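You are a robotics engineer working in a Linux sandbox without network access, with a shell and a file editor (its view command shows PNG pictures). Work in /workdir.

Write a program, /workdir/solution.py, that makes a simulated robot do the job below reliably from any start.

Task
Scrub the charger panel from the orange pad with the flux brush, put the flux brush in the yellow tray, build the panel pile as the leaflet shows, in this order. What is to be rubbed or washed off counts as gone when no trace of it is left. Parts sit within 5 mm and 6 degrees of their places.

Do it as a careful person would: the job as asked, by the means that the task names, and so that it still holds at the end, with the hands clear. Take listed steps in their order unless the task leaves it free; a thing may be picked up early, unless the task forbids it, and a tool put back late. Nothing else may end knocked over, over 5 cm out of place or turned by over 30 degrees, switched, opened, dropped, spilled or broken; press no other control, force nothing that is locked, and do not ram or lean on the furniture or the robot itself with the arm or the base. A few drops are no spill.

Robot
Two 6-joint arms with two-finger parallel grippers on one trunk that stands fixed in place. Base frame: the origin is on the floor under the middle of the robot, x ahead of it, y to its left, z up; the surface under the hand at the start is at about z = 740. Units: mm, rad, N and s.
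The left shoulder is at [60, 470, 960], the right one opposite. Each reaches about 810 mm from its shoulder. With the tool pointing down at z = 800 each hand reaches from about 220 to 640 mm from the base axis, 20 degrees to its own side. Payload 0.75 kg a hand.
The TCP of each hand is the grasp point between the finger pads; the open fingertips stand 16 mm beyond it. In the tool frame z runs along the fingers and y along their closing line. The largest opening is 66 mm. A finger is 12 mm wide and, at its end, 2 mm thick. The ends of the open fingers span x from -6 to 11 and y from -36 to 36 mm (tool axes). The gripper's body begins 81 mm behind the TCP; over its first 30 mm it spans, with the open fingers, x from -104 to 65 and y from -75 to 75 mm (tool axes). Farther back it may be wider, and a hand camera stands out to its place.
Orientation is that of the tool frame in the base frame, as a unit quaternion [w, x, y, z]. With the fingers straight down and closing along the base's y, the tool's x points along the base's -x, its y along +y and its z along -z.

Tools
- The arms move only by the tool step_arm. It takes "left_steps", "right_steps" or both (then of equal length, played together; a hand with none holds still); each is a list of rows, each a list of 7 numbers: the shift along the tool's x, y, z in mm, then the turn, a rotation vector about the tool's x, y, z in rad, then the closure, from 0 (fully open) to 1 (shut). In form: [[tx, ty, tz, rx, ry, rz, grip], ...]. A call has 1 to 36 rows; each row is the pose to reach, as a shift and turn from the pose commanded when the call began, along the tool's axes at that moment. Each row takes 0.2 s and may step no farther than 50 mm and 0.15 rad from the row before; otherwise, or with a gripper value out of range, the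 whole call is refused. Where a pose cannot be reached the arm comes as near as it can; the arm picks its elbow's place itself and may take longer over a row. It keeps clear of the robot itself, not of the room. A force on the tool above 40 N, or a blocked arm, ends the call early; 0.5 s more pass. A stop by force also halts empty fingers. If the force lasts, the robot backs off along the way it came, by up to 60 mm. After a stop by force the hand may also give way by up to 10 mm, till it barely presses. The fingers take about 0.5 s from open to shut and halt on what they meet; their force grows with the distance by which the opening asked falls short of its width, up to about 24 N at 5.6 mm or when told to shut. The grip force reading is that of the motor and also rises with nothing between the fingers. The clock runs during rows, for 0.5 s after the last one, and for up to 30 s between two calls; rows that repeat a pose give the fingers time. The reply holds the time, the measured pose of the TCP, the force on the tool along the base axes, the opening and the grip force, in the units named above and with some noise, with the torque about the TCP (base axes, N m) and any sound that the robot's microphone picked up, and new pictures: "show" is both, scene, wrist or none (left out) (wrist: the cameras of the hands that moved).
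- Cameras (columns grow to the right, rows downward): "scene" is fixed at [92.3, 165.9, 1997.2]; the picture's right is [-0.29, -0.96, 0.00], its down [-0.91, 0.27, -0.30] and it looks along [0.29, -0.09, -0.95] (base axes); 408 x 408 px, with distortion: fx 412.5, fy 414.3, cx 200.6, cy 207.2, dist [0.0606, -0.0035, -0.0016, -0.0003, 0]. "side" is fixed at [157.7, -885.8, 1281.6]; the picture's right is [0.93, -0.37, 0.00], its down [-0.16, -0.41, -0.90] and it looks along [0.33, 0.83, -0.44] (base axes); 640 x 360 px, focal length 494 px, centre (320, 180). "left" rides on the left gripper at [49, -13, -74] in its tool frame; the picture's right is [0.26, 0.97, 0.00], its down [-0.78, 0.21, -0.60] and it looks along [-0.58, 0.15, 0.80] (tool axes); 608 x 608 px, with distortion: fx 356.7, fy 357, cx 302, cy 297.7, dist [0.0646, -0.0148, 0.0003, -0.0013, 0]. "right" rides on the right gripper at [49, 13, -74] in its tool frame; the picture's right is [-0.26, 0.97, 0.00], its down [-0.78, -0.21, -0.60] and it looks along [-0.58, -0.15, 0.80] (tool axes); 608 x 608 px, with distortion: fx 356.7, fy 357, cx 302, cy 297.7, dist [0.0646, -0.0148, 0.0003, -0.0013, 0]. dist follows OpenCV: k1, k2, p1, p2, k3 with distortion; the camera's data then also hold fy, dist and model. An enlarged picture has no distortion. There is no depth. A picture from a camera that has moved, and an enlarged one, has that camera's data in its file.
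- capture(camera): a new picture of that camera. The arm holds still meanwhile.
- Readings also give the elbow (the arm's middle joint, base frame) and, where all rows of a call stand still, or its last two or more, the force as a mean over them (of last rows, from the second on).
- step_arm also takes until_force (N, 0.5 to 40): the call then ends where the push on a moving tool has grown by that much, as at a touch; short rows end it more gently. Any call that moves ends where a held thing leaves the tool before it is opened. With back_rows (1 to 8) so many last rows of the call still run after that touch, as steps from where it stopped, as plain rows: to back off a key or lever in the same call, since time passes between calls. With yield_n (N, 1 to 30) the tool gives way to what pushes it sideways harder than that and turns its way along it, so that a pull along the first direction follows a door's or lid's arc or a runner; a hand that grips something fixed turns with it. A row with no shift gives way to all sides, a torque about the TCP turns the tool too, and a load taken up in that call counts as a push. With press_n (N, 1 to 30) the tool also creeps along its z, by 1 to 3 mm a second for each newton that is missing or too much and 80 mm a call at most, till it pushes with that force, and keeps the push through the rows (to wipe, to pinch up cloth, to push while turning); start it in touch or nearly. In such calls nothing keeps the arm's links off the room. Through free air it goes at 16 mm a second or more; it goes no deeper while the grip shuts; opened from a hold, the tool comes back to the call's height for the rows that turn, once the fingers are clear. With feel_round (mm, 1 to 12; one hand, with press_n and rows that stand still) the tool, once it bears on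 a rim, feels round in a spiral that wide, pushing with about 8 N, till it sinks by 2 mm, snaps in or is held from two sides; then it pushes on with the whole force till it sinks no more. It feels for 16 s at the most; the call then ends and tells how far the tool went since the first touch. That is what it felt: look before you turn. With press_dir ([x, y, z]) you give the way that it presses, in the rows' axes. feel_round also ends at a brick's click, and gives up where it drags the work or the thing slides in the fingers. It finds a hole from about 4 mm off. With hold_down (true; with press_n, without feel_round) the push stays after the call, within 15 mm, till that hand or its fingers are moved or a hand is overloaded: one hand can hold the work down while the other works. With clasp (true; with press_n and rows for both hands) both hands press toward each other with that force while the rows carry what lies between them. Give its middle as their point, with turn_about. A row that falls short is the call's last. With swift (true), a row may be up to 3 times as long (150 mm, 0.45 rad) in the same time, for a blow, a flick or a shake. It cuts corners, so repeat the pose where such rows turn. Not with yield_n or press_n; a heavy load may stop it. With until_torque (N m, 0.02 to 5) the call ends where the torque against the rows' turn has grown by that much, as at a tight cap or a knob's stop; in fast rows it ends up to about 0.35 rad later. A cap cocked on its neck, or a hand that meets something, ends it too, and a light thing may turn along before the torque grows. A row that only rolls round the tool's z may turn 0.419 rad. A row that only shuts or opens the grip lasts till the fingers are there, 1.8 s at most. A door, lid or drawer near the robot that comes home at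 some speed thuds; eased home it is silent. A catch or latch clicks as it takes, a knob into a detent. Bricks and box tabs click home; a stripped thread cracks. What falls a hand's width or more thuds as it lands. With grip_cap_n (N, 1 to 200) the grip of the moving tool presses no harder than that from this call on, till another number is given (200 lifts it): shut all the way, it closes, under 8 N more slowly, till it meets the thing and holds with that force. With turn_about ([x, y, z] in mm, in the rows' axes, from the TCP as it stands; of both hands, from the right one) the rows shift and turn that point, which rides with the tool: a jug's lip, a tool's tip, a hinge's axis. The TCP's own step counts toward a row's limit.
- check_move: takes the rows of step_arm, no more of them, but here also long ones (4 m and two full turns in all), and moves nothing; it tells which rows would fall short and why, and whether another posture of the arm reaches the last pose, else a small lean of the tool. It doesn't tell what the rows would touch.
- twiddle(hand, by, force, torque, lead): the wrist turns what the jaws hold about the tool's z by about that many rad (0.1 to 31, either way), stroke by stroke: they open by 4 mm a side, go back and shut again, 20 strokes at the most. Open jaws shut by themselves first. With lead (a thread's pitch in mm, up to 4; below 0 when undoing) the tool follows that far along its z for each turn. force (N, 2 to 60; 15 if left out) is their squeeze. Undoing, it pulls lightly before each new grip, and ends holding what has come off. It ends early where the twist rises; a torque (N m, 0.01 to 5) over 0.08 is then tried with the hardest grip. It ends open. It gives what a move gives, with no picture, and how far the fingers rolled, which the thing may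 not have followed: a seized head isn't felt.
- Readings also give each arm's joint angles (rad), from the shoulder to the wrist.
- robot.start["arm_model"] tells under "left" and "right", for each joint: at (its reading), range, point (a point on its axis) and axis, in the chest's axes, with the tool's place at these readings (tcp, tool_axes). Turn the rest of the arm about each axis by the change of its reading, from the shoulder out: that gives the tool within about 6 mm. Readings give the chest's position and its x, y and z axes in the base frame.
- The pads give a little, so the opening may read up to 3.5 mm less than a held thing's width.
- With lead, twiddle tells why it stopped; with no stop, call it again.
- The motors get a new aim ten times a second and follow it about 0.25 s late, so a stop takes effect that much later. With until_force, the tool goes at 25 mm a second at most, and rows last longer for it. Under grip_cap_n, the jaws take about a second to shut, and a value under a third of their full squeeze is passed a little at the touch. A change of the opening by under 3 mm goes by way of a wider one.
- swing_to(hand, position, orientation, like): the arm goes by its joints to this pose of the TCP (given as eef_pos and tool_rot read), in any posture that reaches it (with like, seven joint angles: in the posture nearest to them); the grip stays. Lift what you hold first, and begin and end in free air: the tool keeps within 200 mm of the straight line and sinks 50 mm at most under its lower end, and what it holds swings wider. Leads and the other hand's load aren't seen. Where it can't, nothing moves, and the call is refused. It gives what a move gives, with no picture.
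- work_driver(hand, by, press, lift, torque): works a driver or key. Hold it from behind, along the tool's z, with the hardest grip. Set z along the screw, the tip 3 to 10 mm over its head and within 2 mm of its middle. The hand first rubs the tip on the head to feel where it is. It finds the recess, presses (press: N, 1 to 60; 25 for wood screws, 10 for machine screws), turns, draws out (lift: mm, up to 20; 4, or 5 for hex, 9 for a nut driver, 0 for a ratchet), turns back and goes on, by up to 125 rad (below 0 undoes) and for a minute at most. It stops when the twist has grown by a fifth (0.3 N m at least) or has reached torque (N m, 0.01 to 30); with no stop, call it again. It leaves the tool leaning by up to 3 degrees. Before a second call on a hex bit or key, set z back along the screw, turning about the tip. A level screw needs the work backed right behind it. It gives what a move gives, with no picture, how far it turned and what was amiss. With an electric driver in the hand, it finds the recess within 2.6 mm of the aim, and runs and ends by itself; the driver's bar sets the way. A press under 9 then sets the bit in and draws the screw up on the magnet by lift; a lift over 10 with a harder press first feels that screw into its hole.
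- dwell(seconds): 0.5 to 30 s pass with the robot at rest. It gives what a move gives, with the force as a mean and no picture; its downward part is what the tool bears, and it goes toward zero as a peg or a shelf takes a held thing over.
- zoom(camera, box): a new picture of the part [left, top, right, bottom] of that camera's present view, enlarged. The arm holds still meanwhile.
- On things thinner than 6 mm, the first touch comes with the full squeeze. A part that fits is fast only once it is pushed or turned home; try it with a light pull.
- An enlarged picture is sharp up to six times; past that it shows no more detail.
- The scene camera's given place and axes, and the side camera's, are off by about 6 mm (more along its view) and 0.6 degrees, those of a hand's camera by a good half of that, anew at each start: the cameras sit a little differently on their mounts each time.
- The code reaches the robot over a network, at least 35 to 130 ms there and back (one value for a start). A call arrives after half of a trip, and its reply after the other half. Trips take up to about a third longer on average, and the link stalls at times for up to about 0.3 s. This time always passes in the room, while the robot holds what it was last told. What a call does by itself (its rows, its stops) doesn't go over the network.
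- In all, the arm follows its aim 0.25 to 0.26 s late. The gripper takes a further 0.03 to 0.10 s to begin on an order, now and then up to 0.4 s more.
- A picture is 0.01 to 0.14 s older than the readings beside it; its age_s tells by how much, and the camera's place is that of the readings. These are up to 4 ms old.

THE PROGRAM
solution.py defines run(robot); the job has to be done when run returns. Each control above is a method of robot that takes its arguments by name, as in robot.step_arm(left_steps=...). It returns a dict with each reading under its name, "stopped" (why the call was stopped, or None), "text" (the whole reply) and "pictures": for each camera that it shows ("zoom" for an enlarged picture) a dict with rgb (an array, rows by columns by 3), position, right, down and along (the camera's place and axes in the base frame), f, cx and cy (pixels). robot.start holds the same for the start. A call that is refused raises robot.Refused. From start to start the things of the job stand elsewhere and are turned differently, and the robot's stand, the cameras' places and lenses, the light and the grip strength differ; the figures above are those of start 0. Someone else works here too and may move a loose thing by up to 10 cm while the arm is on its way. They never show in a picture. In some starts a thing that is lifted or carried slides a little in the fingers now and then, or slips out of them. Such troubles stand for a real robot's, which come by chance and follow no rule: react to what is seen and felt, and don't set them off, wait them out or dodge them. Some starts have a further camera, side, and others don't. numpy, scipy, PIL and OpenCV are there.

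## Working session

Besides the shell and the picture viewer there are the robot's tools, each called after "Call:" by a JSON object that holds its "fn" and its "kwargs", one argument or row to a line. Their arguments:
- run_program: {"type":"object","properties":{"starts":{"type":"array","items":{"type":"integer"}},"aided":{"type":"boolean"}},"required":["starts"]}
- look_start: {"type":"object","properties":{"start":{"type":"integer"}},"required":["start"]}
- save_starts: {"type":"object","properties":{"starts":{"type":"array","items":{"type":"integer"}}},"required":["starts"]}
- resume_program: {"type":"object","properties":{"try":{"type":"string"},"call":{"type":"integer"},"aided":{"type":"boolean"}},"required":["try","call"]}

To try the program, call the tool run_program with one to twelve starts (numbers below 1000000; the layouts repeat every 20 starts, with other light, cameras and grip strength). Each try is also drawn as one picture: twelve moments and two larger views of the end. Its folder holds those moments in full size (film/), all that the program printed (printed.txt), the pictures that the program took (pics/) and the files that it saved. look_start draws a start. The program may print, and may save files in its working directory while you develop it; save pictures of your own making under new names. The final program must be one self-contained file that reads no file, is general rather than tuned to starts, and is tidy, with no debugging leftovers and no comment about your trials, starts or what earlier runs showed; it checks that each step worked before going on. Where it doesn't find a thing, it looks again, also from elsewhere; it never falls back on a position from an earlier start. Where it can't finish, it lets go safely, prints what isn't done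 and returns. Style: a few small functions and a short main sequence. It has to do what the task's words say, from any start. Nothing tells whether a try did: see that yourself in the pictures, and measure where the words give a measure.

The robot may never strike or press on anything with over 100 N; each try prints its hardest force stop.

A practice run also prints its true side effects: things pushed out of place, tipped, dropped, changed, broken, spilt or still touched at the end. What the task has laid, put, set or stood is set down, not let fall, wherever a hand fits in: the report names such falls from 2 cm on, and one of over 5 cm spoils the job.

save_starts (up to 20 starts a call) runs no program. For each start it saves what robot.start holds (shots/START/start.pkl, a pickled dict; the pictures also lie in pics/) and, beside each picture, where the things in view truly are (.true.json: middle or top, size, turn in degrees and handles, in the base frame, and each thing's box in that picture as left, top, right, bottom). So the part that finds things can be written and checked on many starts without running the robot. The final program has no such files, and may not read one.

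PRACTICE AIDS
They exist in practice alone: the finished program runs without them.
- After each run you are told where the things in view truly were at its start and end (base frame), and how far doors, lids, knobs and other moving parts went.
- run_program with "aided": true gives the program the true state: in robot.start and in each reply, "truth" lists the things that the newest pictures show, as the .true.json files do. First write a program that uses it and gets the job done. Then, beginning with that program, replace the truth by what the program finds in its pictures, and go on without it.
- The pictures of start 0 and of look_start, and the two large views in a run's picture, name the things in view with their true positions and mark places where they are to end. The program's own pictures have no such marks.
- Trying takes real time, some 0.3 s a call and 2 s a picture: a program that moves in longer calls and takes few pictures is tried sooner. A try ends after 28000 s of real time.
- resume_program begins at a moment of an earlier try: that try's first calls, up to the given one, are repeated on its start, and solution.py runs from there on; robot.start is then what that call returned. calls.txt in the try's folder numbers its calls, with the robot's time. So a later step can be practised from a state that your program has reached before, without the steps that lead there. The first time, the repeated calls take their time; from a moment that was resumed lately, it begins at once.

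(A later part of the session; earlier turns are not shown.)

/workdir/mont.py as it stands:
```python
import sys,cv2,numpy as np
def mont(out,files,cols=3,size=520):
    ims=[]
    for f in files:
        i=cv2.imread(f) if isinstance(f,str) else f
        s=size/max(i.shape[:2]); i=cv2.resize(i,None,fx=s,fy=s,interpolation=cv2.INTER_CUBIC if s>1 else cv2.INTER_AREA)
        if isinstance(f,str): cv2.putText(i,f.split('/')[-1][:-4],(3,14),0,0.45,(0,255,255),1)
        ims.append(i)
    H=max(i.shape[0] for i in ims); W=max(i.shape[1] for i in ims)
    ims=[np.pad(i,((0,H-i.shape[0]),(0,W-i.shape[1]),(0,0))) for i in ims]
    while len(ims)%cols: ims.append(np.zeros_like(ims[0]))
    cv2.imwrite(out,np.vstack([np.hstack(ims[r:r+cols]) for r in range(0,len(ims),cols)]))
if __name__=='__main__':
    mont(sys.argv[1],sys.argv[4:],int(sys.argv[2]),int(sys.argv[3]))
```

Call:
{"fn": "run_program", "kwargs": {
  "starts": [65,67,68,69,78,79]
}}

```text
start 65: the program ran to its end; ended at 829 s after 497 calls; force stops 0; side effects: none; picture: runs/049_start65/film.png
truly, at the start (base frame, mm): flux brush middle [257.0, -167.0, 747.0], turned 90.0 degrees; charger panel middle [290.0, 104.0, 754.0], turned 79.0 degrees; yellow tray top [465.0, -352.0, 744.0], turned -88.0 degrees; panel carrier middle [500.0, 104.0, 778.0], turned -93.0 degrees; charger panel middle [374.0, -134.0, 749.0], turned -100.0 degrees; charger panel middle [525.0, -119.0, 749.0], turned -101.0 degrees; separator sheet middle [503.0, 449.0, 838.0], turned 4.0 degrees; charger panel middle [279.0, 440.0, 749.0], turned -85.0 degrees; charger panel middle [415.0, 331.0, 749.0], turned -92.0 degrees; separator sheet middle [500.0, 489.0, 838.0], turned 4.0 degrees; charger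 panel middle [541.0, 324.0, 749.0], turned -93.0 degrees; cardboard cover middle [497.0, 533.0, 838.0], turned 4.0 degrees; orange pad middle [290.0, 104.0, 742.0], turned -103.0 degrees; sheet holder middle [500.0, 493.0, 762.0], turned -86.0 degrees; yellow tray middle [465.0, -352.0, 750.0], turned -88.0 degrees
truly, at the end (base frame, mm): flux brush middle [472.0, -354.0, 751.0], turned -180.0 degrees; charger panel middle [434.0, 111.0, 796.0], turned -83.0 degrees; yellow tray top [465.0, -352.0, 744.0], turned -88.0 degrees; panel carrier middle [500.0, 104.0, 778.0], turned -93.0 degrees; charger panel middle [544.0, 101.0, 796.0], turned -93.0 degrees; charger panel middle [453.0, 107.0, 775.0], turned -93.0 degrees; separator sheet middle [498.0, 104.0, 765.0], turned -93.0 degrees; charger panel middle [544.0, 101.0, 775.0], turned -93.0 degrees; charger panel middle [453.0, 106.0, 755.0], turned -93.0 degrees; separator sheet middle [498.0, 102.0, 785.0], turned -93.0 degrees; charger panel middle [544.0, 101.0, 755.0], turned -94.0 degrees; cardboard cover middle [498.0, 102.0, 807.0], turned -93.0 degrees
truly, parts that move: bottom left small parts cabinet drawer slides from 0 (shut) to 125 (open) mm: 0 at the start, 0 to 0 on the way, 0 at the end; bottom third small parts cabinet drawer slides from 0 (shut) to 125 (open) mm: 0 at the start, 0 to 0 on the way, 0 at the end; bottom right small parts cabinet drawer slides from 0 (shut) to 125 (open) mm: 0 at the start, 0 to 0 on the way, 0 at the end; bottom second small parts cabinet drawer slides from 0 (shut) to 125 (open) mm: 0 at the start, 0 to 0 on the way, 0 at the end
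-0.1  0.  -0.  -0.   0.   0.1]
look 114 brush 43/44 [-0.1 -0.1 -0.  -0.   0.  -0. ]
next move [297.3  98.1 742.3  -0.   -0.    1.3] ['left', 3, '']
look 115 panel 69/73 [-1.4  0.9 -0.8 -0.1 -0.1 -0.3]
look 116 panel 38/39 [0.1 0.2 0.7 0.  0.1 0.1]
landed t=759 off [ 0.2  0.4  3.6 -0.1 -0.2 -0. ] F [-0.5, 1.2, 10.3]
   then t=759 off [ 0.2  0.4  3.6 -0.1 -0.2 -0. ] F [-0.5, 1.2, 10.3]
width 22.7
look 117 panel 19/19 [ 1.5  1.   0.6 -0.  -0.8  0. ]
look 118 carrier 22/24 [-0.  -0.2  0.  -0.   0.  -0. ]
look 119 panel 19/19 [-0.1 -0.  -0.1 -0.   0.1  0.1]
look 120 panel 26/26 [ 4.6  1.   0.   0.  -0.   0.2]
look 121 panel 25/26 [ 0.6 -0.1 -0.  -0.  -0.   0. ]
over goal t=778 off [ 0.5  0.1  0.5 -0.1 -0.1  0. ] F [11.5, -7.7, -1.4]
landed t=780 off [-0.6 -0.2  0.1  0.  -0.1 -0. ] F [-1.9, 1.1, 1.9]
   then t=780 off [-0.6 -0.2  0.1  0.  -0.1 -0. ] F [-1.9, 1.1, 1.9]
look 122 carrier 32/35 [-0.  0.  0. -0. -0. -0.]
off carrier [ 0.  0. -0.  0.  0.  0.]
look 123 panel 79/79 [-1.2 -0.2 -0.  -0.   0.  -0.1]
off panel [  0.34 -47.17  46.4   -0.    -0.    -0.11]
look 124 panel 79/79 [ 0.  -0.  -0.  -0.   0.  -0.1]
off panel [-0.64 44.96 46.4  -0.   -0.   -0.03]
===== step 8 t=788.7 calls=468 cpu=87 wall=04:44:26
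left Pinch(point=(0, 93, 0), inward=(0, -1, 0), span=172, sink=11, angle=np.float64(-0.3490658503988659), side=-1) None 10.0 22.0
look 125 cover 24/26 [-2.7  0.2 -0.4 -0.3 -0.1 -0.2]
at sheet t=798 off [-0.3 -0.9  1.6 -0.3 -0.  -0. ] F [1.6, -0.2, 4.8]
width 3.0
look 126 carrier 17/20 [ 0.1 -0.2  0.  -0.   0.  -0. ]
look 127 cover 30/31 [-2.1 -0.8  0.  -0.2  0.7 -0.3]
above t=812 off [ 0.3  0.9 -0.3 -0.1  0.1  0.1] F [-3.7, 10.1, 5.2]
down t=813 off [-0.2 -0.1 -1.   0.1 -0.  -0.1] F [-3.8, 9.3, 4.8]
down t=814 off [-0.4  0.5 -0.1  0.2 -0.1 -0.2] F [-3.7, 9.2, 6.8]
low t=818 off [-1.3 -0.6 -0.6 -0.  -0.2  0.1] F [0.3, -0.4, -7.5]
snap 128
free t=820 off [ 5.6 -0.4  6.3 -0.8 -0.7  0.4] F [2.9, -2.1, 7.4]
look 129 carrier 31/35 [-0.2  0.8  0.   0.   0.   0.3]
off carrier [ 0.  0.  0. -0. -0.  0.]
look 130 cover 25/34 [-1.  0.  0.  0.  0.  0.]
off cover [  0.85  -0.78  66.6  180.    -0.48   0.  ]
===== step 9 t=826.7 calls=491 cpu=89 wall=04:45:29
look 131 carrier 31/35 [ 0.  0.  0.  0. -0. -0.]
look 132 holder 18/18 [-0.2 -0.6 -0.  -0.   0.   0.1]
look 133 tray 28/28 [ 0. -0. -0.  0.  0. -0.]
look 134 pad 28/28 [ 0.  -0.1 -0.   0.   0.   0. ]
look 135 brush 42/44 [ 0. -0. -0. -0.  0. -0.]
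The panel is scrubbed, the brush lies in the tray and the pile is built.

start 67: the program ran to its end; ended at 879 s after 511 calls; force stops 0; side effects: none; picture: runs/049_start67/film.png
truly, at the start (base frame, mm): flux brush middle [362.0, -289.0, 747.0], turned 92.0 degrees; charger panel middle [388.0, -10.0, 754.0], turned 92.0 degrees; yellow tray top [582.0, -428.0, 744.0], turned -102.0 degrees; panel carrier middle [560.0, -7.0, 778.0], turned -88.0 degrees; charger panel middle [478.0, -248.0, 749.0], turned -93.0 degrees; charger panel middle [624.0, -229.0, 749.0], turned -97.0 degrees; separator sheet middle [586.0, 335.0, 838.0], turned 7.0 degrees; charger panel middle [367.0, 263.0, 749.0], turned -91.0 degrees; charger panel middle [502.0, 206.0, 749.0], turned -93.0 degrees; separator sheet middle [582.0, 375.0, 838.0], turned 7.0 degrees; charger panel middle [626.0, 207.0, 749.0], turned -96.0 degrees; cardboard cover middle [576.0, 418.0, 838.0], turned 7.0 degrees; parts bin middle [755.0, 950.0, 1010.0], turned -90.0 degrees; orange pad middle [388.0, -10.0, 742.0], turned -90.0 degrees
truly, at the end (base frame, mm): flux brush middle [586.0, -428.0, 751.0], turned 165.0 degrees; charger panel middle [514.0, -7.0, 796.0], turned -88.0 degrees; yellow tray top [582.0, -428.0, 744.0], turned -102.0 degrees; panel carrier middle [560.0, -7.0, 778.0], turned -88.0 degrees; charger panel middle [606.0, -5.0, 755.0], turned -89.0 degrees; charger panel middle [606.0, -4.0, 775.0], turned -89.0 degrees; separator sheet middle [559.0, -5.0, 765.0], turned 92.0 degrees; charger panel middle [513.0, -5.0, 775.0], turned -88.0 degrees; charger panel middle [605.0, -4.0, 796.0], turned -88.0 degrees; separator sheet middle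 [559.0, -8.0, 785.0], turned -88.0 degrees; charger panel middle [514.0, -8.0, 755.0], turned -88.0 degrees; cardboard cover middle [559.0, -6.0, 807.0], turned -88.0 degrees
truly, parts that move: bottom right small parts cabinet drawer slides from 0 (shut) to 125 (open) mm: 0 at the start, 0 to 0 on the way, 0 at the end; bottom third small parts cabinet drawer slides from 0 (shut) to 125 (open) mm: 0 at the start, 0 to 0 on the way, 0 at the end; bottom second small parts cabinet drawer slides from 0 (shut) to 125 (open) mm: 0 at the start, 0 to 0 on the way, 0 at the end; bottom left small parts cabinet drawer slides from 0 (shut) to 125 (open) mm: 0 at the start, 0 to 0 on the way, 0 at the end
.]
look 111 panel 79/79 [-0. -0. -0.  0. -0. -0.]
off panel [-0.03 46.06 46.4   0.    0.    0.04]
next move [403.7  -8.7 745.    0.    0.   -1.5] ['right', 6, '']
look 112 panel 65/68 [-0.9  0.4 -1.9 -0.8  0.7  0.2]
look 113 panel 34/37 [ 0.   0.2  0.6  0.3 -0.6 -0. ]
landed t=804 off [-0.1 -0.4  1.5  0.1 -0.3  0.1] F [1.1, 1.6, 6.6]
   then t=804 off [-0.1 -0.4  1.5  0.1 -0.3  0.1] F [1.1, 1.6, 6.6]
width 22.2
look 114 panel 31/32 [ 0.5  0.4 -0.9  1.3 -1.1  0.1]
look 115 carrier 19/20 [-0.1  0.   0.   0.   0.  -0. ]
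look 116 panel 30/32 [-0.2 -0.1  0.3 -0.7  0.3 -0. ]
look 117 panel 45/45 [ 1.7 -1.2  0.   0.   0.  -0.1]
look 118 panel 43/47 [-0.4 -0.  -0.   0.   0.  -0. ]
over goal t=821 off [-0.2  1.6  1.2  0.2 -0.   0. ] F [2.7, 4.7, -0.6]
landed t=823 off [ 2.   0.6  3.5  0.3 -0.5 -0.1] F [1.9, 1.7, 3.2]
   then t=824 off [ 0.7 -0.8 -0.7 -0.1 -0.1 -0.1] F [4.5, 5.3, 3.2]
look 119 carrier 24/25 [0. 0. 0. 0. 0. 0.]
off carrier [ 0.  0. -0. -0.  0.  0.]
look 120 panel 79/79 [ 0.5  0.5 -0.   0.  -0.   0. ]
off panel [ -0.51 -45.5   46.4    0.     0.     0.04]
look 121 panel 79/79 [-0. -0. -0.  0. -0.  0.]
off panel [-0.02 46.01 46.4   0.    0.    0.04]
===== step 8 t=833.3 calls=478 cpu=88 wall=04:45:19
left Pinch(point=(0, 93, 0), inward=(0, -1, 0), span=172, sink=11, angle=np.float64(0.0), side=-1) None 10.0 22.0
look 122 cover 14/15 [-0.3 -0.   0.  -0.1 -0.   0.3]
at sheet t=844 off [ 0.9 -0.4  1.2 -0.1 -0.3 -0.1] F [3.4, -1.0, 5.3]
width 2.7
look 123 carrier 19/20 [-0.1  0.   0.   0.   0.  -0. ]
look 124 cover 26/32 [ 2.7 -0.6 -0.6  0.7 -0.2  0.6]
above t=862 off [-0.7 -0.  -1.9  0.2  0.1  0. ] F [-6.8, 14.2, 5.3]
down t=863 off [ 1.1  1.5 -0.7  0.4  0.1  0.1] F [-7.0, 13.7, 6.3]
down t=864 off [ 1.  -0.9  0.1  0.1 -0.4 -0.1] F [-3.8, 10.0, 5.7]
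low t=867 off [ 0.7  0.6  1.6 -0.2  0.   0.1] F [-0.5, -0.4, -7.4]
snap 125
free t=870 off [ 0.8  2.5 -2.7  0.4 -0.1  0.3] F [0.5, -0.1, 3.9]
look 126 carrier 24/25 [-0. -0.  0.  0.  0. -0.]
off carrier [-0.  0.  0. -0.  0. -0.]
look 127 cover 26/34 [-0.4  0.7 -0.   0.  -0.  -0. ]
off cover [  -0.76   -0.41   66.6  -180.      0.03    0.  ]
===== step 9 t=877.2 calls=505 cpu=91 wall=04:46:19
look 128 carrier 24/25 [0. 0. 0. 0. 0. 0.]
look 129 holder 18/18 [ 0.4  0.4 -0.  -0.   0.   0.6]
look 130 tray 24/28 [ 0.2  0.1 -0.   0.   0.   0.1]
look 131 pad 28/28 [ 0.5 -0.5 -0.   0.   0.  -0.4]
look 132 brush 32/44 [-0.  -0.5 -0.   0.   0.   0.2]
The panel is scrubbed, the brush lies in the tray and the pile is built.

start 68: the program ran to its end; ended at 876 s after 528 calls; force stops 0; side effects: none; picture: runs/049_start68/film.png
truly, at the start (base frame, mm): flux brush middle [310.0, -171.0, 747.0], turned 89.0 degrees; charger panel middle [332.0, 99.0, 754.0], turned 99.0 degrees; yellow tray top [561.0, -311.0, 744.0], turned -81.0 degrees; panel carrier middle [557.0, 100.0, 778.0], turned -85.0 degrees; charger panel middle [419.0, -137.0, 749.0], turned -82.0 degrees; charger panel middle [607.0, -127.0, 749.0], turned -55.0 degrees; separator sheet middle [527.0, 439.0, 838.0], turned -11.0 degrees; charger panel middle [336.0, 419.0, 749.0], turned 100.0 degrees; charger panel middle [453.0, 315.0, 749.0], turned -89.0 degrees; separator sheet middle [535.0, 479.0, 838.0], turned -11.0 degrees; charger panel middle [573.0, 315.0, 749.0], turned -92.0 degrees; cardboard cover middle [543.0, 521.0, 838.0], turned -11.0 degrees; orange pad middle [332.0, 99.0, 742.0], turned -83.0 degrees; sheet holder middle [535.0, 482.0, 762.0], turned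 -101.0 degrees; yellow tray middle [561.0, -311.0, 750.0], turned -81.0 degrees
truly, at the end (base frame, mm): flux brush middle [568.0, -311.0, 751.0], turned -172.0 degrees; charger panel middle [511.0, 95.0, 796.0], turned -85.0 degrees; yellow tray top [561.0, -311.0, 744.0], turned -81.0 degrees; panel carrier middle [557.0, 100.0, 778.0], turned -85.0 degrees; charger panel middle [508.0, 94.0, 775.0], turned -85.0 degrees; charger panel middle [601.0, 102.0, 796.0], turned -85.0 degrees; separator sheet middle [557.0, 99.0, 765.0], turned -84.0 degrees; charger panel middle [601.0, 104.0, 755.0], turned -85.0 degrees; charger panel middle [510.0, 96.0, 755.0], turned -85.0 degrees; separator sheet middle [556.0, 100.0, 785.0], turned -85.0 degrees; charger panel middle [602.0, 105.0, 775.0], turned -85.0 degrees; cardboard cover middle [557.0, 100.0, 807.0], turned -85.0 degrees
truly, parts that move: bottom left small parts cabinet drawer slides from 0 (shut) to 125 (open) mm: 0 at the start, 0 to 0 on the way, 0 at the end; bottom third small parts cabinet drawer slides from 0 (shut) to 125 (open) mm: 0 at the start, 0 to 0 on the way, 0 at the end; bottom right small parts cabinet drawer slides from 0 (shut) to 125 (open) mm: 0 at the start, 0 to 0 on the way, 0 at the end
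 -0.  0.  0.]
off panel [ 1.2  45.6  46.4  -0.   -0.   -0.06]
next move [322.2  98.1 745.   -0.    0.    1.7] ['left', 2, '']
look 124 panel 68/74 [-0.5  0.9 -0.7  0.1  0.  -0. ]
look 125 panel 36/39 [-0.  -0.2  0.1 -0.1  0.5 -0. ]
landed t=804 off [ 0.1  0.6  0.9 -0.3 -0.3  0. ] F [0.6, -0.1, 8.3]
   then t=804 off [ 0.1  0.6  0.9 -0.3 -0.3  0. ] F [0.6, -0.1, 8.3]
width 23.0
look 126 panel 23/24 [ 0.9  0.3 -0.3  0.7 -1.7  0.3]
look 127 carrier 22/22 [ 0.1 -0.2  0.  -0.   0.  -0.1]
look 128 panel 20/23 [ 0.3  0.2  0.2  0.9 -0.9 -0. ]
look 129 panel 23/25 [ 1.9  0.1  0.   0.   0.  -0.1]
look 130 panel 25/27 [-0.3  0.3 -0.  -0.  -0.   0.1]
over goal t=822 off [ 0.4  0.7  0.2  0.1 -0.   0.1] F [-5.4, 4.9, 2.2]
landed t=823 off [ 0.9  0.2  0.3 -0.2 -0.3  0.1] F [-1.9, 2.1, 4.2]
   then t=823 off [ 0.9  0.2  0.3 -0.2 -0.3  0.1] F [-1.9, 2.1, 4.2]
look 131 carrier 29/29 [ 0.1 -0.1  0.   0.   0.   0. ]
off carrier [-0.  0.  0. -0.  0.  0.]
look 132 panel 79/79 [ 0.9  0.4 -0.  -0.   0.   0.1]
off panel [ -0.43 -45.12  46.4   -0.    -0.     0.08]
look 133 panel 79/79 [-0.1 -0.  -0.  -0.   0.  -0. ]
off panel [ 1.13 45.44 46.4  -0.   -0.   -0.09]
===== step 8 t=832.3 calls=497 cpu=92 wall=04:45:42
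left Pinch(point=(0, 93, 0), inward=(0, -1, 0), span=172, sink=11, angle=np.float64(0.0), side=-1) None 10.0 22.0
look 134 cover 14/14 [-2.1 -0.1 -0.2 -0.   0.1  0.3]
at sheet t=841 off [ 1.4 -0.4  1.1  0.1 -0.3  0.1] F [2.4, 1.0, 4.8]
width 3.0
look 135 carrier 21/21 [ 0.2 -0.2  0.  -0.   0.  -0.1]
look 136 cover 32/32 [ 0.7 -1.9 -0.3 -0.3  0.2 -0.3]
above t=859 off [-0.8 -0.9  0.3 -0.1  0.1 -0.1] F [-1.7, 1.7, -1.4]
down t=860 off [-1.2 -0.3  0.  -0.2 -0.  -0.2] F [-3.8, 8.9, 6.6]
down t=862 off [ 0.  -0.5  0.8 -0.3 -0.1 -0.1] F [-4.7, 7.8, 5.4]
low t=865 off [-1.8 -1.2 -2.   0.3  0.4 -0.4] F [-0.4, -0.8, -7.3]
snap 137
free t=867 off [ 0.1 -0.3  0.5  0.1  0.1 -0. ] F [0.5, -1.9, 3.0]
look 138 carrier 25/25 [-0.1 -0.1  0.   0.   0.  -0. ]
off carrier [ 0.  0.  0. -0.  0.  0.]
look 139 cover 26/34 [-0.2  0.7 -0.  -0.  -0.  -0.2]
off cover [  -0.79   -0.01   66.6  -180.      0.31   -0.  ]
===== step 9 t=873.6 calls=522 cpu=95 wall=04:46:35
look 140 carrier 25/25 [ 0.1 -0.   0.   0.   0.  -0. ]
look 141 holder 17/18 [-1.  -0.6 -0.  -0.   0.   0.4]
look 142 tray 25/28 [ 0.  -0.1 -0.   0.   0.   0. ]
look 143 pad 28/28 [ 0.6 -0.7 -0.  -0.   0.  -0.6]
look 144 brush 43/44 [-0.1 -0.2 -0.  -0.   0.  -0. ]
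The panel is scrubbed, the brush lies in the tray and the pile is built.

start 69: the program ran to its end; ended at 905 s after 549 calls; force stops 0; side effects: none; picture: runs/049_start69/film.png
truly, at the start (base frame, mm): flux brush middle [247.0, -269.0, 747.0], turned 90.0 degrees; charger panel middle [300.0, 2.0, 754.0], turned 78.0 degrees; yellow tray top [482.0, -450.0, 744.0], turned -83.0 degrees; panel carrier middle [517.0, -7.0, 778.0], turned -82.0 degrees; charger panel middle [356.0, -273.0, 749.0], turned -88.0 degrees; charger panel middle [482.0, -275.0, 749.0], turned -96.0 degrees; separator sheet middle [434.0, 345.0, 838.0], turned 6.0 degrees; charger panel middle [268.0, 287.0, 749.0], turned -90.0 degrees; charger panel middle [404.0, 223.0, 749.0], turned -82.0 degrees; separator sheet middle [430.0, 385.0, 838.0], turned 6.0 degrees; charger panel middle [543.0, 222.0, 749.0], turned -92.0 degrees; cardboard cover middle [425.0, 428.0, 838.0], turned 6.0 degrees; orange pad middle [300.0, 2.0, 742.0], turned -104.0 degrees; yellow tray middle [482.0, -450.0, 750.0], turned -83.0 degrees; sheet holder middle [429.0, 388.0, 762.0], turned -84.0 degrees
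truly, at the end (base frame, mm): flux brush middle [482.0, -449.0, 751.0], turned -175.0 degrees; charger panel middle [470.0, -14.0, 796.0], turned -83.0 degrees; yellow tray top [482.0, -450.0, 744.0], turned -83.0 degrees; panel carrier middle [517.0, -7.0, 778.0], turned -82.0 degrees; charger panel middle [562.0, -2.0, 796.0], turned -83.0 degrees; charger panel middle [562.0, -2.0, 755.0], turned -82.0 degrees; separator sheet middle [517.0, -8.0, 765.0], turned -82.0 degrees; charger panel middle [471.0, -14.0, 775.0], turned -82.0 degrees; charger panel middle [563.0, -3.0, 775.0], turned -83.0 degrees; separator sheet middle [516.0, -8.0, 785.0], turned -82.0 degrees; charger panel middle [471.0, -14.0, 755.0], turned -83.0 degrees; cardboard cover middle [517.0, -8.0, 807.0], turned -83.0 degrees
truly, parts that move: bottom right small parts cabinet drawer slides from 0 (shut) to 125 (open) mm: 0 at the start, 0 to 0 on the way, 0 at the end; bottom third small parts cabinet drawer slides from 0 (shut) to 125 (open) mm: 0 at the start, 0 to 0 on the way, 0 at the end; bottom left small parts cabinet drawer slides from 0 (shut) to 125 (open) mm: 0 at the start, 0 to 0 on the way, 0 at the end; bottom second small parts cabinet drawer slides from 0 (shut) to 125 (open) mm: 0 at the start, 0 to 0 on the way, 0 at the end

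off panel [ 0.12 45.82 46.4  -0.   -0.   -0.25]
next move [301.   -5.  745.   -0.    0.    1.3] ['right', 6, '']
look 125 panel 60/68 [ 1.4 -0.  -0.1 -0.1  0.2 -0.3]
look 126 panel 32/35 [-0.4  0.4  0.7  0.7 -0.1  0.1]
landed t=827 off [-1.5 -0.4  1.5 -0.   0.3  0.1] F [-8.7, -11.9, 4.1]
   then t=827 off [-1.5 -0.4  1.5 -0.   0.3  0.1] F [-8.7, -11.9, 4.1]
width 22.7
look 127 panel 27/29 [ 0.7  1.1  0.   0.2  0.8 -0.3]
look 128 carrier 17/17 [ 0.1  0.1  0.  -0.   0.   0. ]
look 129 panel 25/27 [ 0.1 -0.1 -0.3  0.  -0.6 -0.1]
look 130 panel 25/26 [-0.1  2.   0.  -0.   0.   0.4]
look 131 panel 24/26 [-0.2 -0.8 -0.   0.   0.  -0. ]
over goal t=850 off [-1.   0.2 -2.1 -0.1  0.2  0.3] F [7.0, 8.3, -8.4]
landed t=852 off [-0.6  0.5  3.   0.1 -0.4  0.1] F [1.4, 2.1, 4.1]
   then t=853 off [-1.5 -0.4  0.4 -0.4  0.1  0. ] F [-11.3, -15.8, 2.5]
look 132 carrier 26/26 [-0.  0.  0.  0.  0. -0.]
off carrier [-0.  0.  0.  0.  0.  0.]
look 133 panel 79/79 [-1.  -0.2 -0.  -0.   0.  -0.1]
off panel [  0.06 -46.96  46.4   -0.    -0.    -0.08]
look 134 panel 79/79 [-0. -0. -0. -0.  0. -0.]
off panel [ 0.16 45.79 46.4  -0.   -0.   -0.26]
===== step 8 t=862.1 calls=517 cpu=92 wall=04:46:06
left Pinch(point=(-22, 93, 0), inward=(0, -1, 0), span=172, sink=11, angle=np.float64(0.3490658503988659), side=-1) None 10.0 22.0
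look 135 cover 12/14 [-0.6 -0.  -0.2  0.7  0.2  0.2]
at sheet t=875 off [-1.3  0.9 -0.8  0.   0.4 -0.2] F [0.6, 0.4, -5.4]
width 2.7
look 136 carrier 21/21 [-0.2 -0.   0.  -0.   0.   0.1]
look 137 cover 28/31 [ 2.   2.9 -0.2  0.5 -0.1  0.2]
above t=888 off [-0.1 -0.2 -0.6 -0.1  0.2 -0. ] F [2.5, -6.4, -8.8]
down t=889 off [ 0.1 -0.3  0.2  0.1  0.3  0. ] F [-2.9, 10.2, 5.6]
down t=890 off [-0.8 -0.5  0.3 -0.1  0.3  0.1] F [-1.9, 7.9, 5.6]
low t=893 off [-1.1 -2.7  0.8 -0.4  0.5 -0.3] F [1.3, -4.1, -8.1]
snap 138
free t=896 off [ 0.9 -1.7  1.3 -0.2  0.2 -0.1] F [2.0, -1.3, 3.0]
look 139 carrier 26/26 [ 0.  -0.1  0.  -0.   0.  -0. ]
off carrier [ 0. -0.  0. -0. -0. -0.]
look 140 cover 32/34 [-0.1 -0.4  0.   0.  -0.  -0.1]
off cover [   0.28   -0.14   66.6  -180.      0.15    0.  ]
===== step 9 t=902.5 calls=543 cpu=95 wall=04:46:57
look 141 carrier 26/26 [-0.1  0.1  0.   0.   0.   0. ]
look 142 holder 17/18 [ 1.2  0.2 -0.  -0.   0.  -0.2]
look 143 tray 26/26 [ 0.1 -0.  -0.  -0.   0.   0. ]
look 144 pad 28/28 [ 0.2 -0.7 -0.  -0.   0.  -0. ]
look 145 brush 44/44 [-0.1 -0.1 -0.  -0.   0.   0. ]
The panel is scrubbed, the brush lies in the tray and the pile is built.

start 78: the program ran to its end; ended at 923 s after 559 calls; force stops 0; side effects: none; picture: runs/049_start78/film.png
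truly, at the start (base frame, mm): flux brush middle [303.0, -192.0, 747.0], turned 93.0 degrees; charger panel middle [364.0, 26.0, 754.0], turned 76.0 degrees; yellow tray top [580.0, -374.0, 744.0], turned -82.0 degrees; panel carrier middle [564.0, 55.0, 778.0], turned -92.0 degrees; charger panel middle [429.0, -199.0, 749.0], turned -96.0 degrees; charger panel middle [600.0, -178.0, 749.0], turned -107.0 degrees; separator sheet middle [541.0, 401.0, 838.0], turned -1.0 degrees; charger panel middle [315.0, 236.0, 749.0], turned -89.0 degrees; charger panel middle [438.0, 281.0, 749.0], turned -96.0 degrees; separator sheet middle [542.0, 441.0, 838.0], turned -1.0 degrees; charger panel middle [615.0, 278.0, 749.0], turned -107.0 degrees; cardboard cover middle [543.0, 485.0, 838.0], turned -1.0 degrees; orange pad middle [364.0, 26.0, 742.0], turned -106.0 degrees
truly, at the end (base frame, mm): flux brush middle [582.0, -372.0, 751.0], turned -174.0 degrees; charger panel middle [518.0, 55.0, 796.0], turned -92.0 degrees; yellow tray top [580.0, -374.0, 744.0], turned -82.0 degrees; panel carrier middle [564.0, 55.0, 778.0], turned -92.0 degrees; charger panel middle [610.0, 52.0, 796.0], turned -92.0 degrees; charger panel middle [519.0, 57.0, 775.0], turned -92.0 degrees; separator sheet middle [563.0, 55.0, 765.0], turned -92.0 degrees; charger panel middle [518.0, 54.0, 755.0], turned -92.0 degrees; charger panel middle [609.0, 51.0, 755.0], turned -91.0 degrees; separator sheet middle [563.0, 54.0, 785.0], turned -92.0 degrees; charger panel middle [611.0, 52.0, 775.0], turned -92.0 degrees; cardboard cover middle [563.0, 54.0, 807.0], turned -92.0 degrees
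truly, parts that move: bottom left small parts cabinet drawer slides from 0 (shut) to 125 (open) mm: 0 at the start, 0 to 0 on the way, 0 at the end; bottom right small parts cabinet drawer slides from 0 (shut) to 125 (open) mm: 0 at the start, 0 to 0 on the way, 0 at the end; bottom third small parts cabinet drawer slides from 0 (shut) to 125 (open) mm: 0 at the start, 0 to 0 on the way, 0 at the end; bottom second small parts cabinet drawer slides from 0 (shut) to 125 (open) mm: 0 at the start, 0 to 0 on the way, 0 at the end
anel 79/79 [ 0. -0. -0. -0. -0. -0.]
off panel [ 0.25 46.56 46.4   0.   -0.    0.13]
next move [373.1  22.8 745.   -0.   -0.   -1.8] ['left', 3, '']
look 135 panel 60/65 [ 1.2 -0.8  0.6 -0.2 -0.5  0.1]
look 136 panel 33/36 [ 0.  -0.   0.6 -0.4  0.1  0.1]
landed t=860 off [ 1.   0.1  2.  -0.  -0.3 -0.2] F [-4.9, 6.4, 4.2]
   then t=861 off [ 0.8 -0.4  1.  -0.2 -0.2 -0. ] F [-1.2, 3.3, 5.5]
width 22.6
look 137 panel 21/24 [ 0.1  1.4 -0.4  0.1  0.2  0.2]
look 138 carrier 21/21 [-0.1  0.   0.  -0.   0.   0.1]
look 139 panel 21/24 [ 0.1 -0.  -0.1 -0.1 -0.4 -0. ]
look 140 panel 25/25 [-0.9 -0.9 -0.   0.   0.  -0.3]
look 141 panel 24/24 [ 0.2  0.3 -0.   0.   0.   0.2]
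over goal t=871 off [ 0.2 -0.3  0.1 -0.1 -0.1  0.1] F [3.3, -2.7, 4.1]
landed t=872 off [ 0.9 -1.   1.7 -0.3 -0.2  0.2] F [1.2, -2.4, 4.2]
   then t=872 off [ 0.9 -1.   1.7 -0.3 -0.2  0.2] F [1.2, -2.4, 4.2]
look 142 carrier 26/26 [ 0.  0.  0.  0. -0.  0.]
off carrier [ 0.  0.  0. -0.  0.  0.]
look 143 panel 79/79 [ 0.9 -0.5 -0.  -0.   0.   0.3]
off panel [  0.49 -45.1   46.4   -0.    -0.     0.26]
look 144 panel 79/79 [-0. -0. -0. -0. -0.  0.]
off panel [ 0.27 46.53 46.4   0.   -0.    0.13]
===== step 8 t=881.5 calls=529 cpu=121 wall=04:47:49
left Pinch(point=(22, 93, 0), inward=(0, -1, 0), span=172, sink=11, angle=np.float64(0.0), side=-1) None 10.0 22.0
look 145 cover 12/12 [-2.7  1.  -0.3  0.2  0.  -0.3]
at sheet t=891 off [ 0.1 -1.3 -0.4  0.1  0.2 -0.2] F [-0.4, -0.1, 3.4]
width 2.9
look 146 carrier 19/20 [ 0.3 -0.   0.   0.  -0.  -0.1]
look 147 cover 31/32 [-2.8 -2.1  0.2 -0.1  0.6 -0.2]
above t=906 off [-0.   0.3  0.1 -0.2  0.  -0. ] F [0.8, -1.0, -1.5]
down t=908 off [-1.8 -1.   2.  -0.1 -0.3  0. ] F [-5.5, 11.0, 6.6]
down t=909 off [-0.9 -0.   0.1  0.   0.1 -0. ] F [-6.0, 11.0, 6.3]
low t=912 off [-0.7  0.1 -0.9  0.2  0.4 -0.2] F [-1.1, -0.3, -8.5]
snap 148
free t=915 off [ 0.1 -2.   2.  -0.2 -0.1  0.1] F [1.6, -1.7, 4.0]
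look 149 carrier 25/26 [ 0.  0.  0.  0. -0. -0.]
off carrier [ 0.  0.  0. -0.  0. -0.]
look 150 cover 31/34 [-1.3 -0.4  0.   0.  -0.   0. ]
off cover [   0.46   -1.27   66.6  -180.     -0.03    0.  ]
===== step 9 t=921.5 calls=553 cpu=124 wall=04:48:52
look 151 carrier 25/26 [ 0.1  0.   0.   0.  -0.   0. ]
look 152 holder 17/18 [ 0.4 -0.4 -0.  -0.   0.  -0.3]
look 153 tray 26/28 [ 0. -0. -0. -0.  0.  0.]
look 154 pad 28/28 [-0.2 -0.  -0.  -0.   0.   0. ]
look 155 brush 42/44 [ 0. -0. -0. -0.  0.  0.]
The panel is scrubbed, the brush lies in the tray and the pile is built.

start 79: the program ran to its end; ended at 760 s after 441 calls; force stops 0; side effects: none; picture: runs/049_start79/film.png
truly, at the start (base frame, mm): flux brush middle [251.0, -319.0, 747.0], turned 87.0 degrees; charger panel middle [288.0, -60.0, 754.0], turned 92.0 degrees; yellow tray top [518.0, -486.0, 744.0], turned -86.0 degrees; panel carrier middle [467.0, -56.0, 778.0], turned -84.0 degrees; charger panel middle [386.0, -282.0, 749.0], turned -109.0 degrees; charger panel middle [533.0, -283.0, 749.0], turned -84.0 degrees; separator sheet middle [543.0, 295.0, 838.0], turned 7.0 degrees; charger panel middle [274.0, 123.0, 749.0], turned -81.0 degrees; charger panel middle [399.0, 174.0, 749.0], turned -89.0 degrees; separator sheet middle [537.0, 334.0, 838.0], turned 7.0 degrees; charger panel middle [563.0, 171.0, 749.0], turned -79.0 degrees; cardboard cover middle [532.0, 377.0, 838.0], turned 7.0 degrees; parts bin middle [655.0, 900.0, 1010.0], turned -90.0 degrees; orange pad middle [288.0, -60.0, 742.0], turned -90.0 degrees; sheet holder middle [537.0, 338.0, 762.0], turned -83.0 degrees
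truly, at the end (base frame, mm): flux brush middle [521.0, -484.0, 751.0], turned -176.0 degrees; charger panel middle [419.0, -58.0, 796.0], turned -84.0 degrees; yellow tray top [518.0, -486.0, 744.0], turned -86.0 degrees; panel carrier middle [467.0, -56.0, 778.0], turned -84.0 degrees; charger panel middle [513.0, -50.0, 755.0], turned -84.0 degrees; charger panel middle [511.0, -49.0, 775.0], turned -83.0 degrees; separator sheet middle [466.0, -56.0, 765.0], turned -84.0 degrees; charger panel middle [418.0, -58.0, 775.0], turned -82.0 degrees; charger panel middle [512.0, -48.0, 796.0], turned -83.0 degrees; separator sheet middle [465.0, -54.0, 785.0], turned -84.0 degrees; charger panel middle [421.0, -61.0, 755.0], turned -83.0 degrees; cardboard cover middle [468.0, -56.0, 807.0], turned -84.0 degrees
truly, parts that move: bottom third small parts cabinet drawer slides from 0 (shut) to 125 (open) mm: 0 at the start, 0 to 0 on the way, 0 at the end; bottom right small parts cabinet drawer slides from 0 (shut) to 125 (open) mm: 0 at the start, 0 to 0 on the way, 0 at the end; bottom left small parts cabinet drawer slides from 0 (shut) to 125 (open) mm: 0 at the start, 0 to 0 on the way, 0 at the end; bottom second small parts cabinet drawer slides from 0 (shut) to 125 (open) mm: 0 at the start, 0 to 0 on the way, 0 at the end
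k 114 panel 79/79 [-0. -0. -0.  0.  0. -0.]
off panel [-0.96 46.69 46.4  -0.   -0.    0.23]
next move [287.3 -59.2 745.    0.   -0.    1.6] ['right', 2, '']
look 115 panel 66/67 [ 0.2 -1.2 -0.7 -0.  -1.  -0.1]
look 116 panel 33/34 [-0.5 -0.1  0.8 -0.2 -0.1  0.1]
landed t=696 off [-1.5  0.6  1.7 -0.2  0.2  0.2] F [0.5, 2.2, 7.2]
   then t=696 off [-1.5  0.6  1.7 -0.2  0.2  0.2] F [0.5, 2.2, 7.2]
width 22.9
look 117 panel 19/22 [-0.2  0.8  0.2  0.2  0.8  0.1]
look 118 carrier 24/25 [ 0.  -0.2  0.   0.   0.  -0. ]
look 119 panel 22/22 [ 0.2  0.   0.   0.  -0.4  0.1]
look 120 panel 28/30 [-0.4 -1.   0.  -0.   0.  -0.3]
look 121 panel 29/30 [-0.3  1.  -0.  -0.   0.   0.2]
over goal t=711 off [ 0.3  0.3  0.4  0.   0.1 -0. ] F [1.8, 2.5, 4.3]
landed t=712 off [ 0.2  0.1  1.1  0.1  0.1 -0.3] F [3.5, 3.4, 5.1]
   then t=712 off [ 0.2  0.1  1.1  0.1  0.1 -0.3] F [3.5, 3.4, 5.1]
look 122 carrier 33/33 [-0.  0. -0.  0.  0. -0.]
off carrier [ 0.  0.  0. -0.  0.  0.]
look 123 panel 79/79 [-1.2  1.2 -0.   0.   0.  -0.5]
off panel [ -1.28 -47.09  46.4   -0.    -0.    -0.46]
look 124 panel 79/79 [-0.  0. -0.  0.  0.  0.]
off panel [-0.99 46.69 46.4  -0.   -0.    0.26]
===== step 8 t=721.1 calls=413 cpu=88 wall=04:43:24
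left Pinch(point=(-22, 93, 0), inward=(0, -1, 0), span=172, sink=11, angle=np.float64(0.0), side=-1) None 14.999999999999998 22.0
look 125 cover 17/18 [-1.9  1.8 -0.2 -0.   0.   0. ]
at sheet t=730 off [0.  0.2 0.2 0.2 0.2 0.5] F [1.9, 0.3, 5.1]
width 2.8
look 126 carrier 21/21 [ 0.3 -0.1 -0.   0.  -0.   0. ]
look 127 cover 29/32 [ 1.7 -1.4  0.1 -0.7 -0.1  0.1]
above t=743 off [ 0.5  0.6 -0.1  0.1  0.2  0.1] F [1.0, -0.6, -0.7]
down t=744 off [-0.3 -2.   0.8 -0.2  0.1 -0.5] F [0.7, -4.7, 1.0]
down t=746 off [-0.2 -0.4 -0.2  0.  -0.3 -0.3] F [-3.3, 17.1, 4.8]
low t=749 off [-1.2 -0.4 -1.2 -0.2  0.1  0.1] F [0.1, -8.9, -8.0]
snap 128
free t=751 off [-0.7  0.7  0.1 -0.2  0.   0.1] F [-0.9, 4.0, 3.9]
look 129 carrier 24/25 [-0.  -0.3  0.   0.   0.  -0.1]
off carrier [ 0.  0.  0. -0.  0. -0.]
look 130 cover 31/34 [ 1.3 -1.1  0.  -0.  -0.  -0.2]
off cover [   0.96    1.16   66.6  -180.      0.23   -0.  ]
===== step 9 t=757.9 calls=435 cpu=90 wall=04:44:07
look 131 carrier 24/25 [0. 0. 0. 0. 0. 0.]
look 132 holder 18/18 [-0.4  0.5 -0.  -0.   0.   0.1]
look 133 tray 27/28 [-0.  0. -0.  0.  0. -0.]
look 134 pad 28/28 [-0.1  0.4 -0.   0.   0.   0. ]
look 135 brush 44/44 [ 0.  0. -0. -0.  0. -0.]
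The panel is scrubbed, the brush lies in the tray and the pile is built.
```

```bash
cd /workdir/runs/049_start65 && ls film; python ../../mont.py /tmp/m.png 3 520 look124.jpg look127.jpg look128.jpg look129.jpg look130.jpg look131.jpg; tail -22 log.txt | cut -c1-200
```

```text
00_0s.png
01_23s.png
02_64s.png
03_94s.png
04_128s.png
05_187s.png
06_245s.png
07_345s.png
08_433s.png
09_538s.png
10_751s.png
11_829s.png
779.6 step_arm left n=4 pos=[443.8, 122.9, 810.7] q=[0.7, 0.895, 0.0, 1.0, 0.093, 1.443, -2.56] F=[-1.9, 1.1, 1.9] w=22.7 []
780.7 step_arm left n=2 pos=[443.3, 123.0, 809.6] q=[0.7, 0.897, 0.0, 0.998, 0.093, 1.443, -2.559] F=[-9.2, 8.3, 2.2] w=30.6 []
782.9 step_arm left n=8 pos=[444.2, 122.1, 824.1] q=[0.7, 0.887, 0.0, 0.969, 0.093, 1.487, -2.559] F=[2.4, -1.5, -7.7] w=30.6 []
784.3 step_arm left n=4 pos=[444.1, 121.8, 859.3] q=[0.7, 0.84, 0.0, 0.937, 0.093, 1.56, -2.552] F=[-0.3, -1.4, -6.2] w=30.6 []
788.7 step_arm left n=19 pos=[26.3, 336.0, 1051.1] q=[1.847, -0.812, 0.0, 2.248, -0.019, 1.62, 0.565] F=[-0.2, -5.7, 4.3] w=30.6 []
794.3 step_arm left n=18 pos=[505.9, 533.5, 991.0] q=[-0.126, 0.628, 0.0, 0.915, -0.038, 1.979, -0.082] F=[-18.5, -2.1, -4.4] w=25.6 []
795.8 step_arm left n=3 pos=[504.5, 533.5, 968.4] q=[-0.126, 0.616, 0.0, 1.009, -0.038, 1.888, -0.086] F=[21.6, 3.1, 2.3] w=25.6 []
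797.6 step_arm left n=6 pos=[503.9, 532.2, 930.9] q=[-0.126, 0.635, 0.0, 1.101, -0.031, 1.784, -0.086] F=[1.6, -0.2, 4.8] w=25.6 []
798.8 step_arm left n=2 pos=[503.7, 532.3, 930.1] q=[-0.126, 0.637, 0.0, 1.101, -0.031, 1.784, -0.086] F=[-2.2, -0.2, 3.8] w=3.0 []
801.4 step_arm left n=10 pos=[504.5, 533.0, 985.6] q=[-0.127, 0.62, 0.0, 0.948, -0.035, 1.955, -0.087] F=[2.7, 0.1, -5.5] w=2.7 []
807.4 step_arm left n=26 pos=[413.8, 96.7, 871.7] q=[1.206, 0.819, 0.0, 1.581, -1.522, 1.424, 0.726] F=[-0.7, -1.4, 3.0] w=2.7 []
809.1 step_arm left n=2 pos=[414.7, 97.3, 856.6] q=[1.204, 0.862, 0.0, 1.571, -1.536, 1.429, 0.747] F=[-3.5, 9.5, 5.5] w=2.7 []
810.1 step_arm left n=2 pos=[415.1, 96.4, 862.2] q=[1.204, 0.852, 0.0, 1.571, -1.536, 1.431, 0.754] F=[4.5, -11.2, -9.8] w=2.7 []
811.1 step_arm left n=2 pos=[415.8, 98.6, 861.1] q=[1.201, 0.85, 0.0, 1.578, -1.539, 1.431, 0.756] F=[0.1, -3.1, 2.0] w=2.7 []
812.1 step_arm left n=2 pos=[415.9, 98.5, 861.0] q=[1.201, 0.852, 0.0, 1.576, -1.538, 1.431, 0.756] F=[-3.7, 10.1, 5.2] w=2.7 []
813.3 step_arm left n=3 pos=[415.4, 98.4, 848.7] q=[1.203, 0.883, 0.0, 1.566, -1.545, 1.431, 0.775] F=[-3.8, 9.3, 4.8] w=2.7 []
814.5 step_arm left n=3 pos=[415.5, 98.9, 839.2] q=[1.203, 0.908, 0.0, 1.56, -1.55, 1.431, 0.794] F=[-3.7, 9.2, 6.8] w=2.7 []
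817.7 step_arm left n=13 pos=[424.0, 98.8, 843.6] q=[1.168, 0.822, 0.0, 1.543, -1.395, 1.293, 0.581] F=[0.3, -0.4, -7.5] w=64.9 []
820.1 step_arm left n=8 pos=[422.7, 98.7, 842.4] q=[1.171, 0.826, 0.0, 1.548, -1.4, 1.297, 0.609] F=[2.9, -2.1, 7.4] w=64.3 []
821.9 step_arm left n=6 pos=[402.4, 97.9, 841.0] q=[1.211, 0.808, 0.0, 1.59, -1.381, 1.312, 0.635] F=[4.7, -9.7, -6.2] w=64.8 []
823.3 step_arm left n=4 pos=[385.2, 99.3, 882.0] q=[1.244, 0.696, 0.0, 1.635, -1.333, 1.353, 0.564] F=[6.2, -11.1, -7.8] w=64.8 []
826.7 step_arm left n=14 pos=[25.9, 337.8, 1047.9] q=[1.862, -0.812, 0.0, 2.258, -0.026, 1.618, 0.59] F=[-2.9, -4.4, 4.9] w=64.8 []
```

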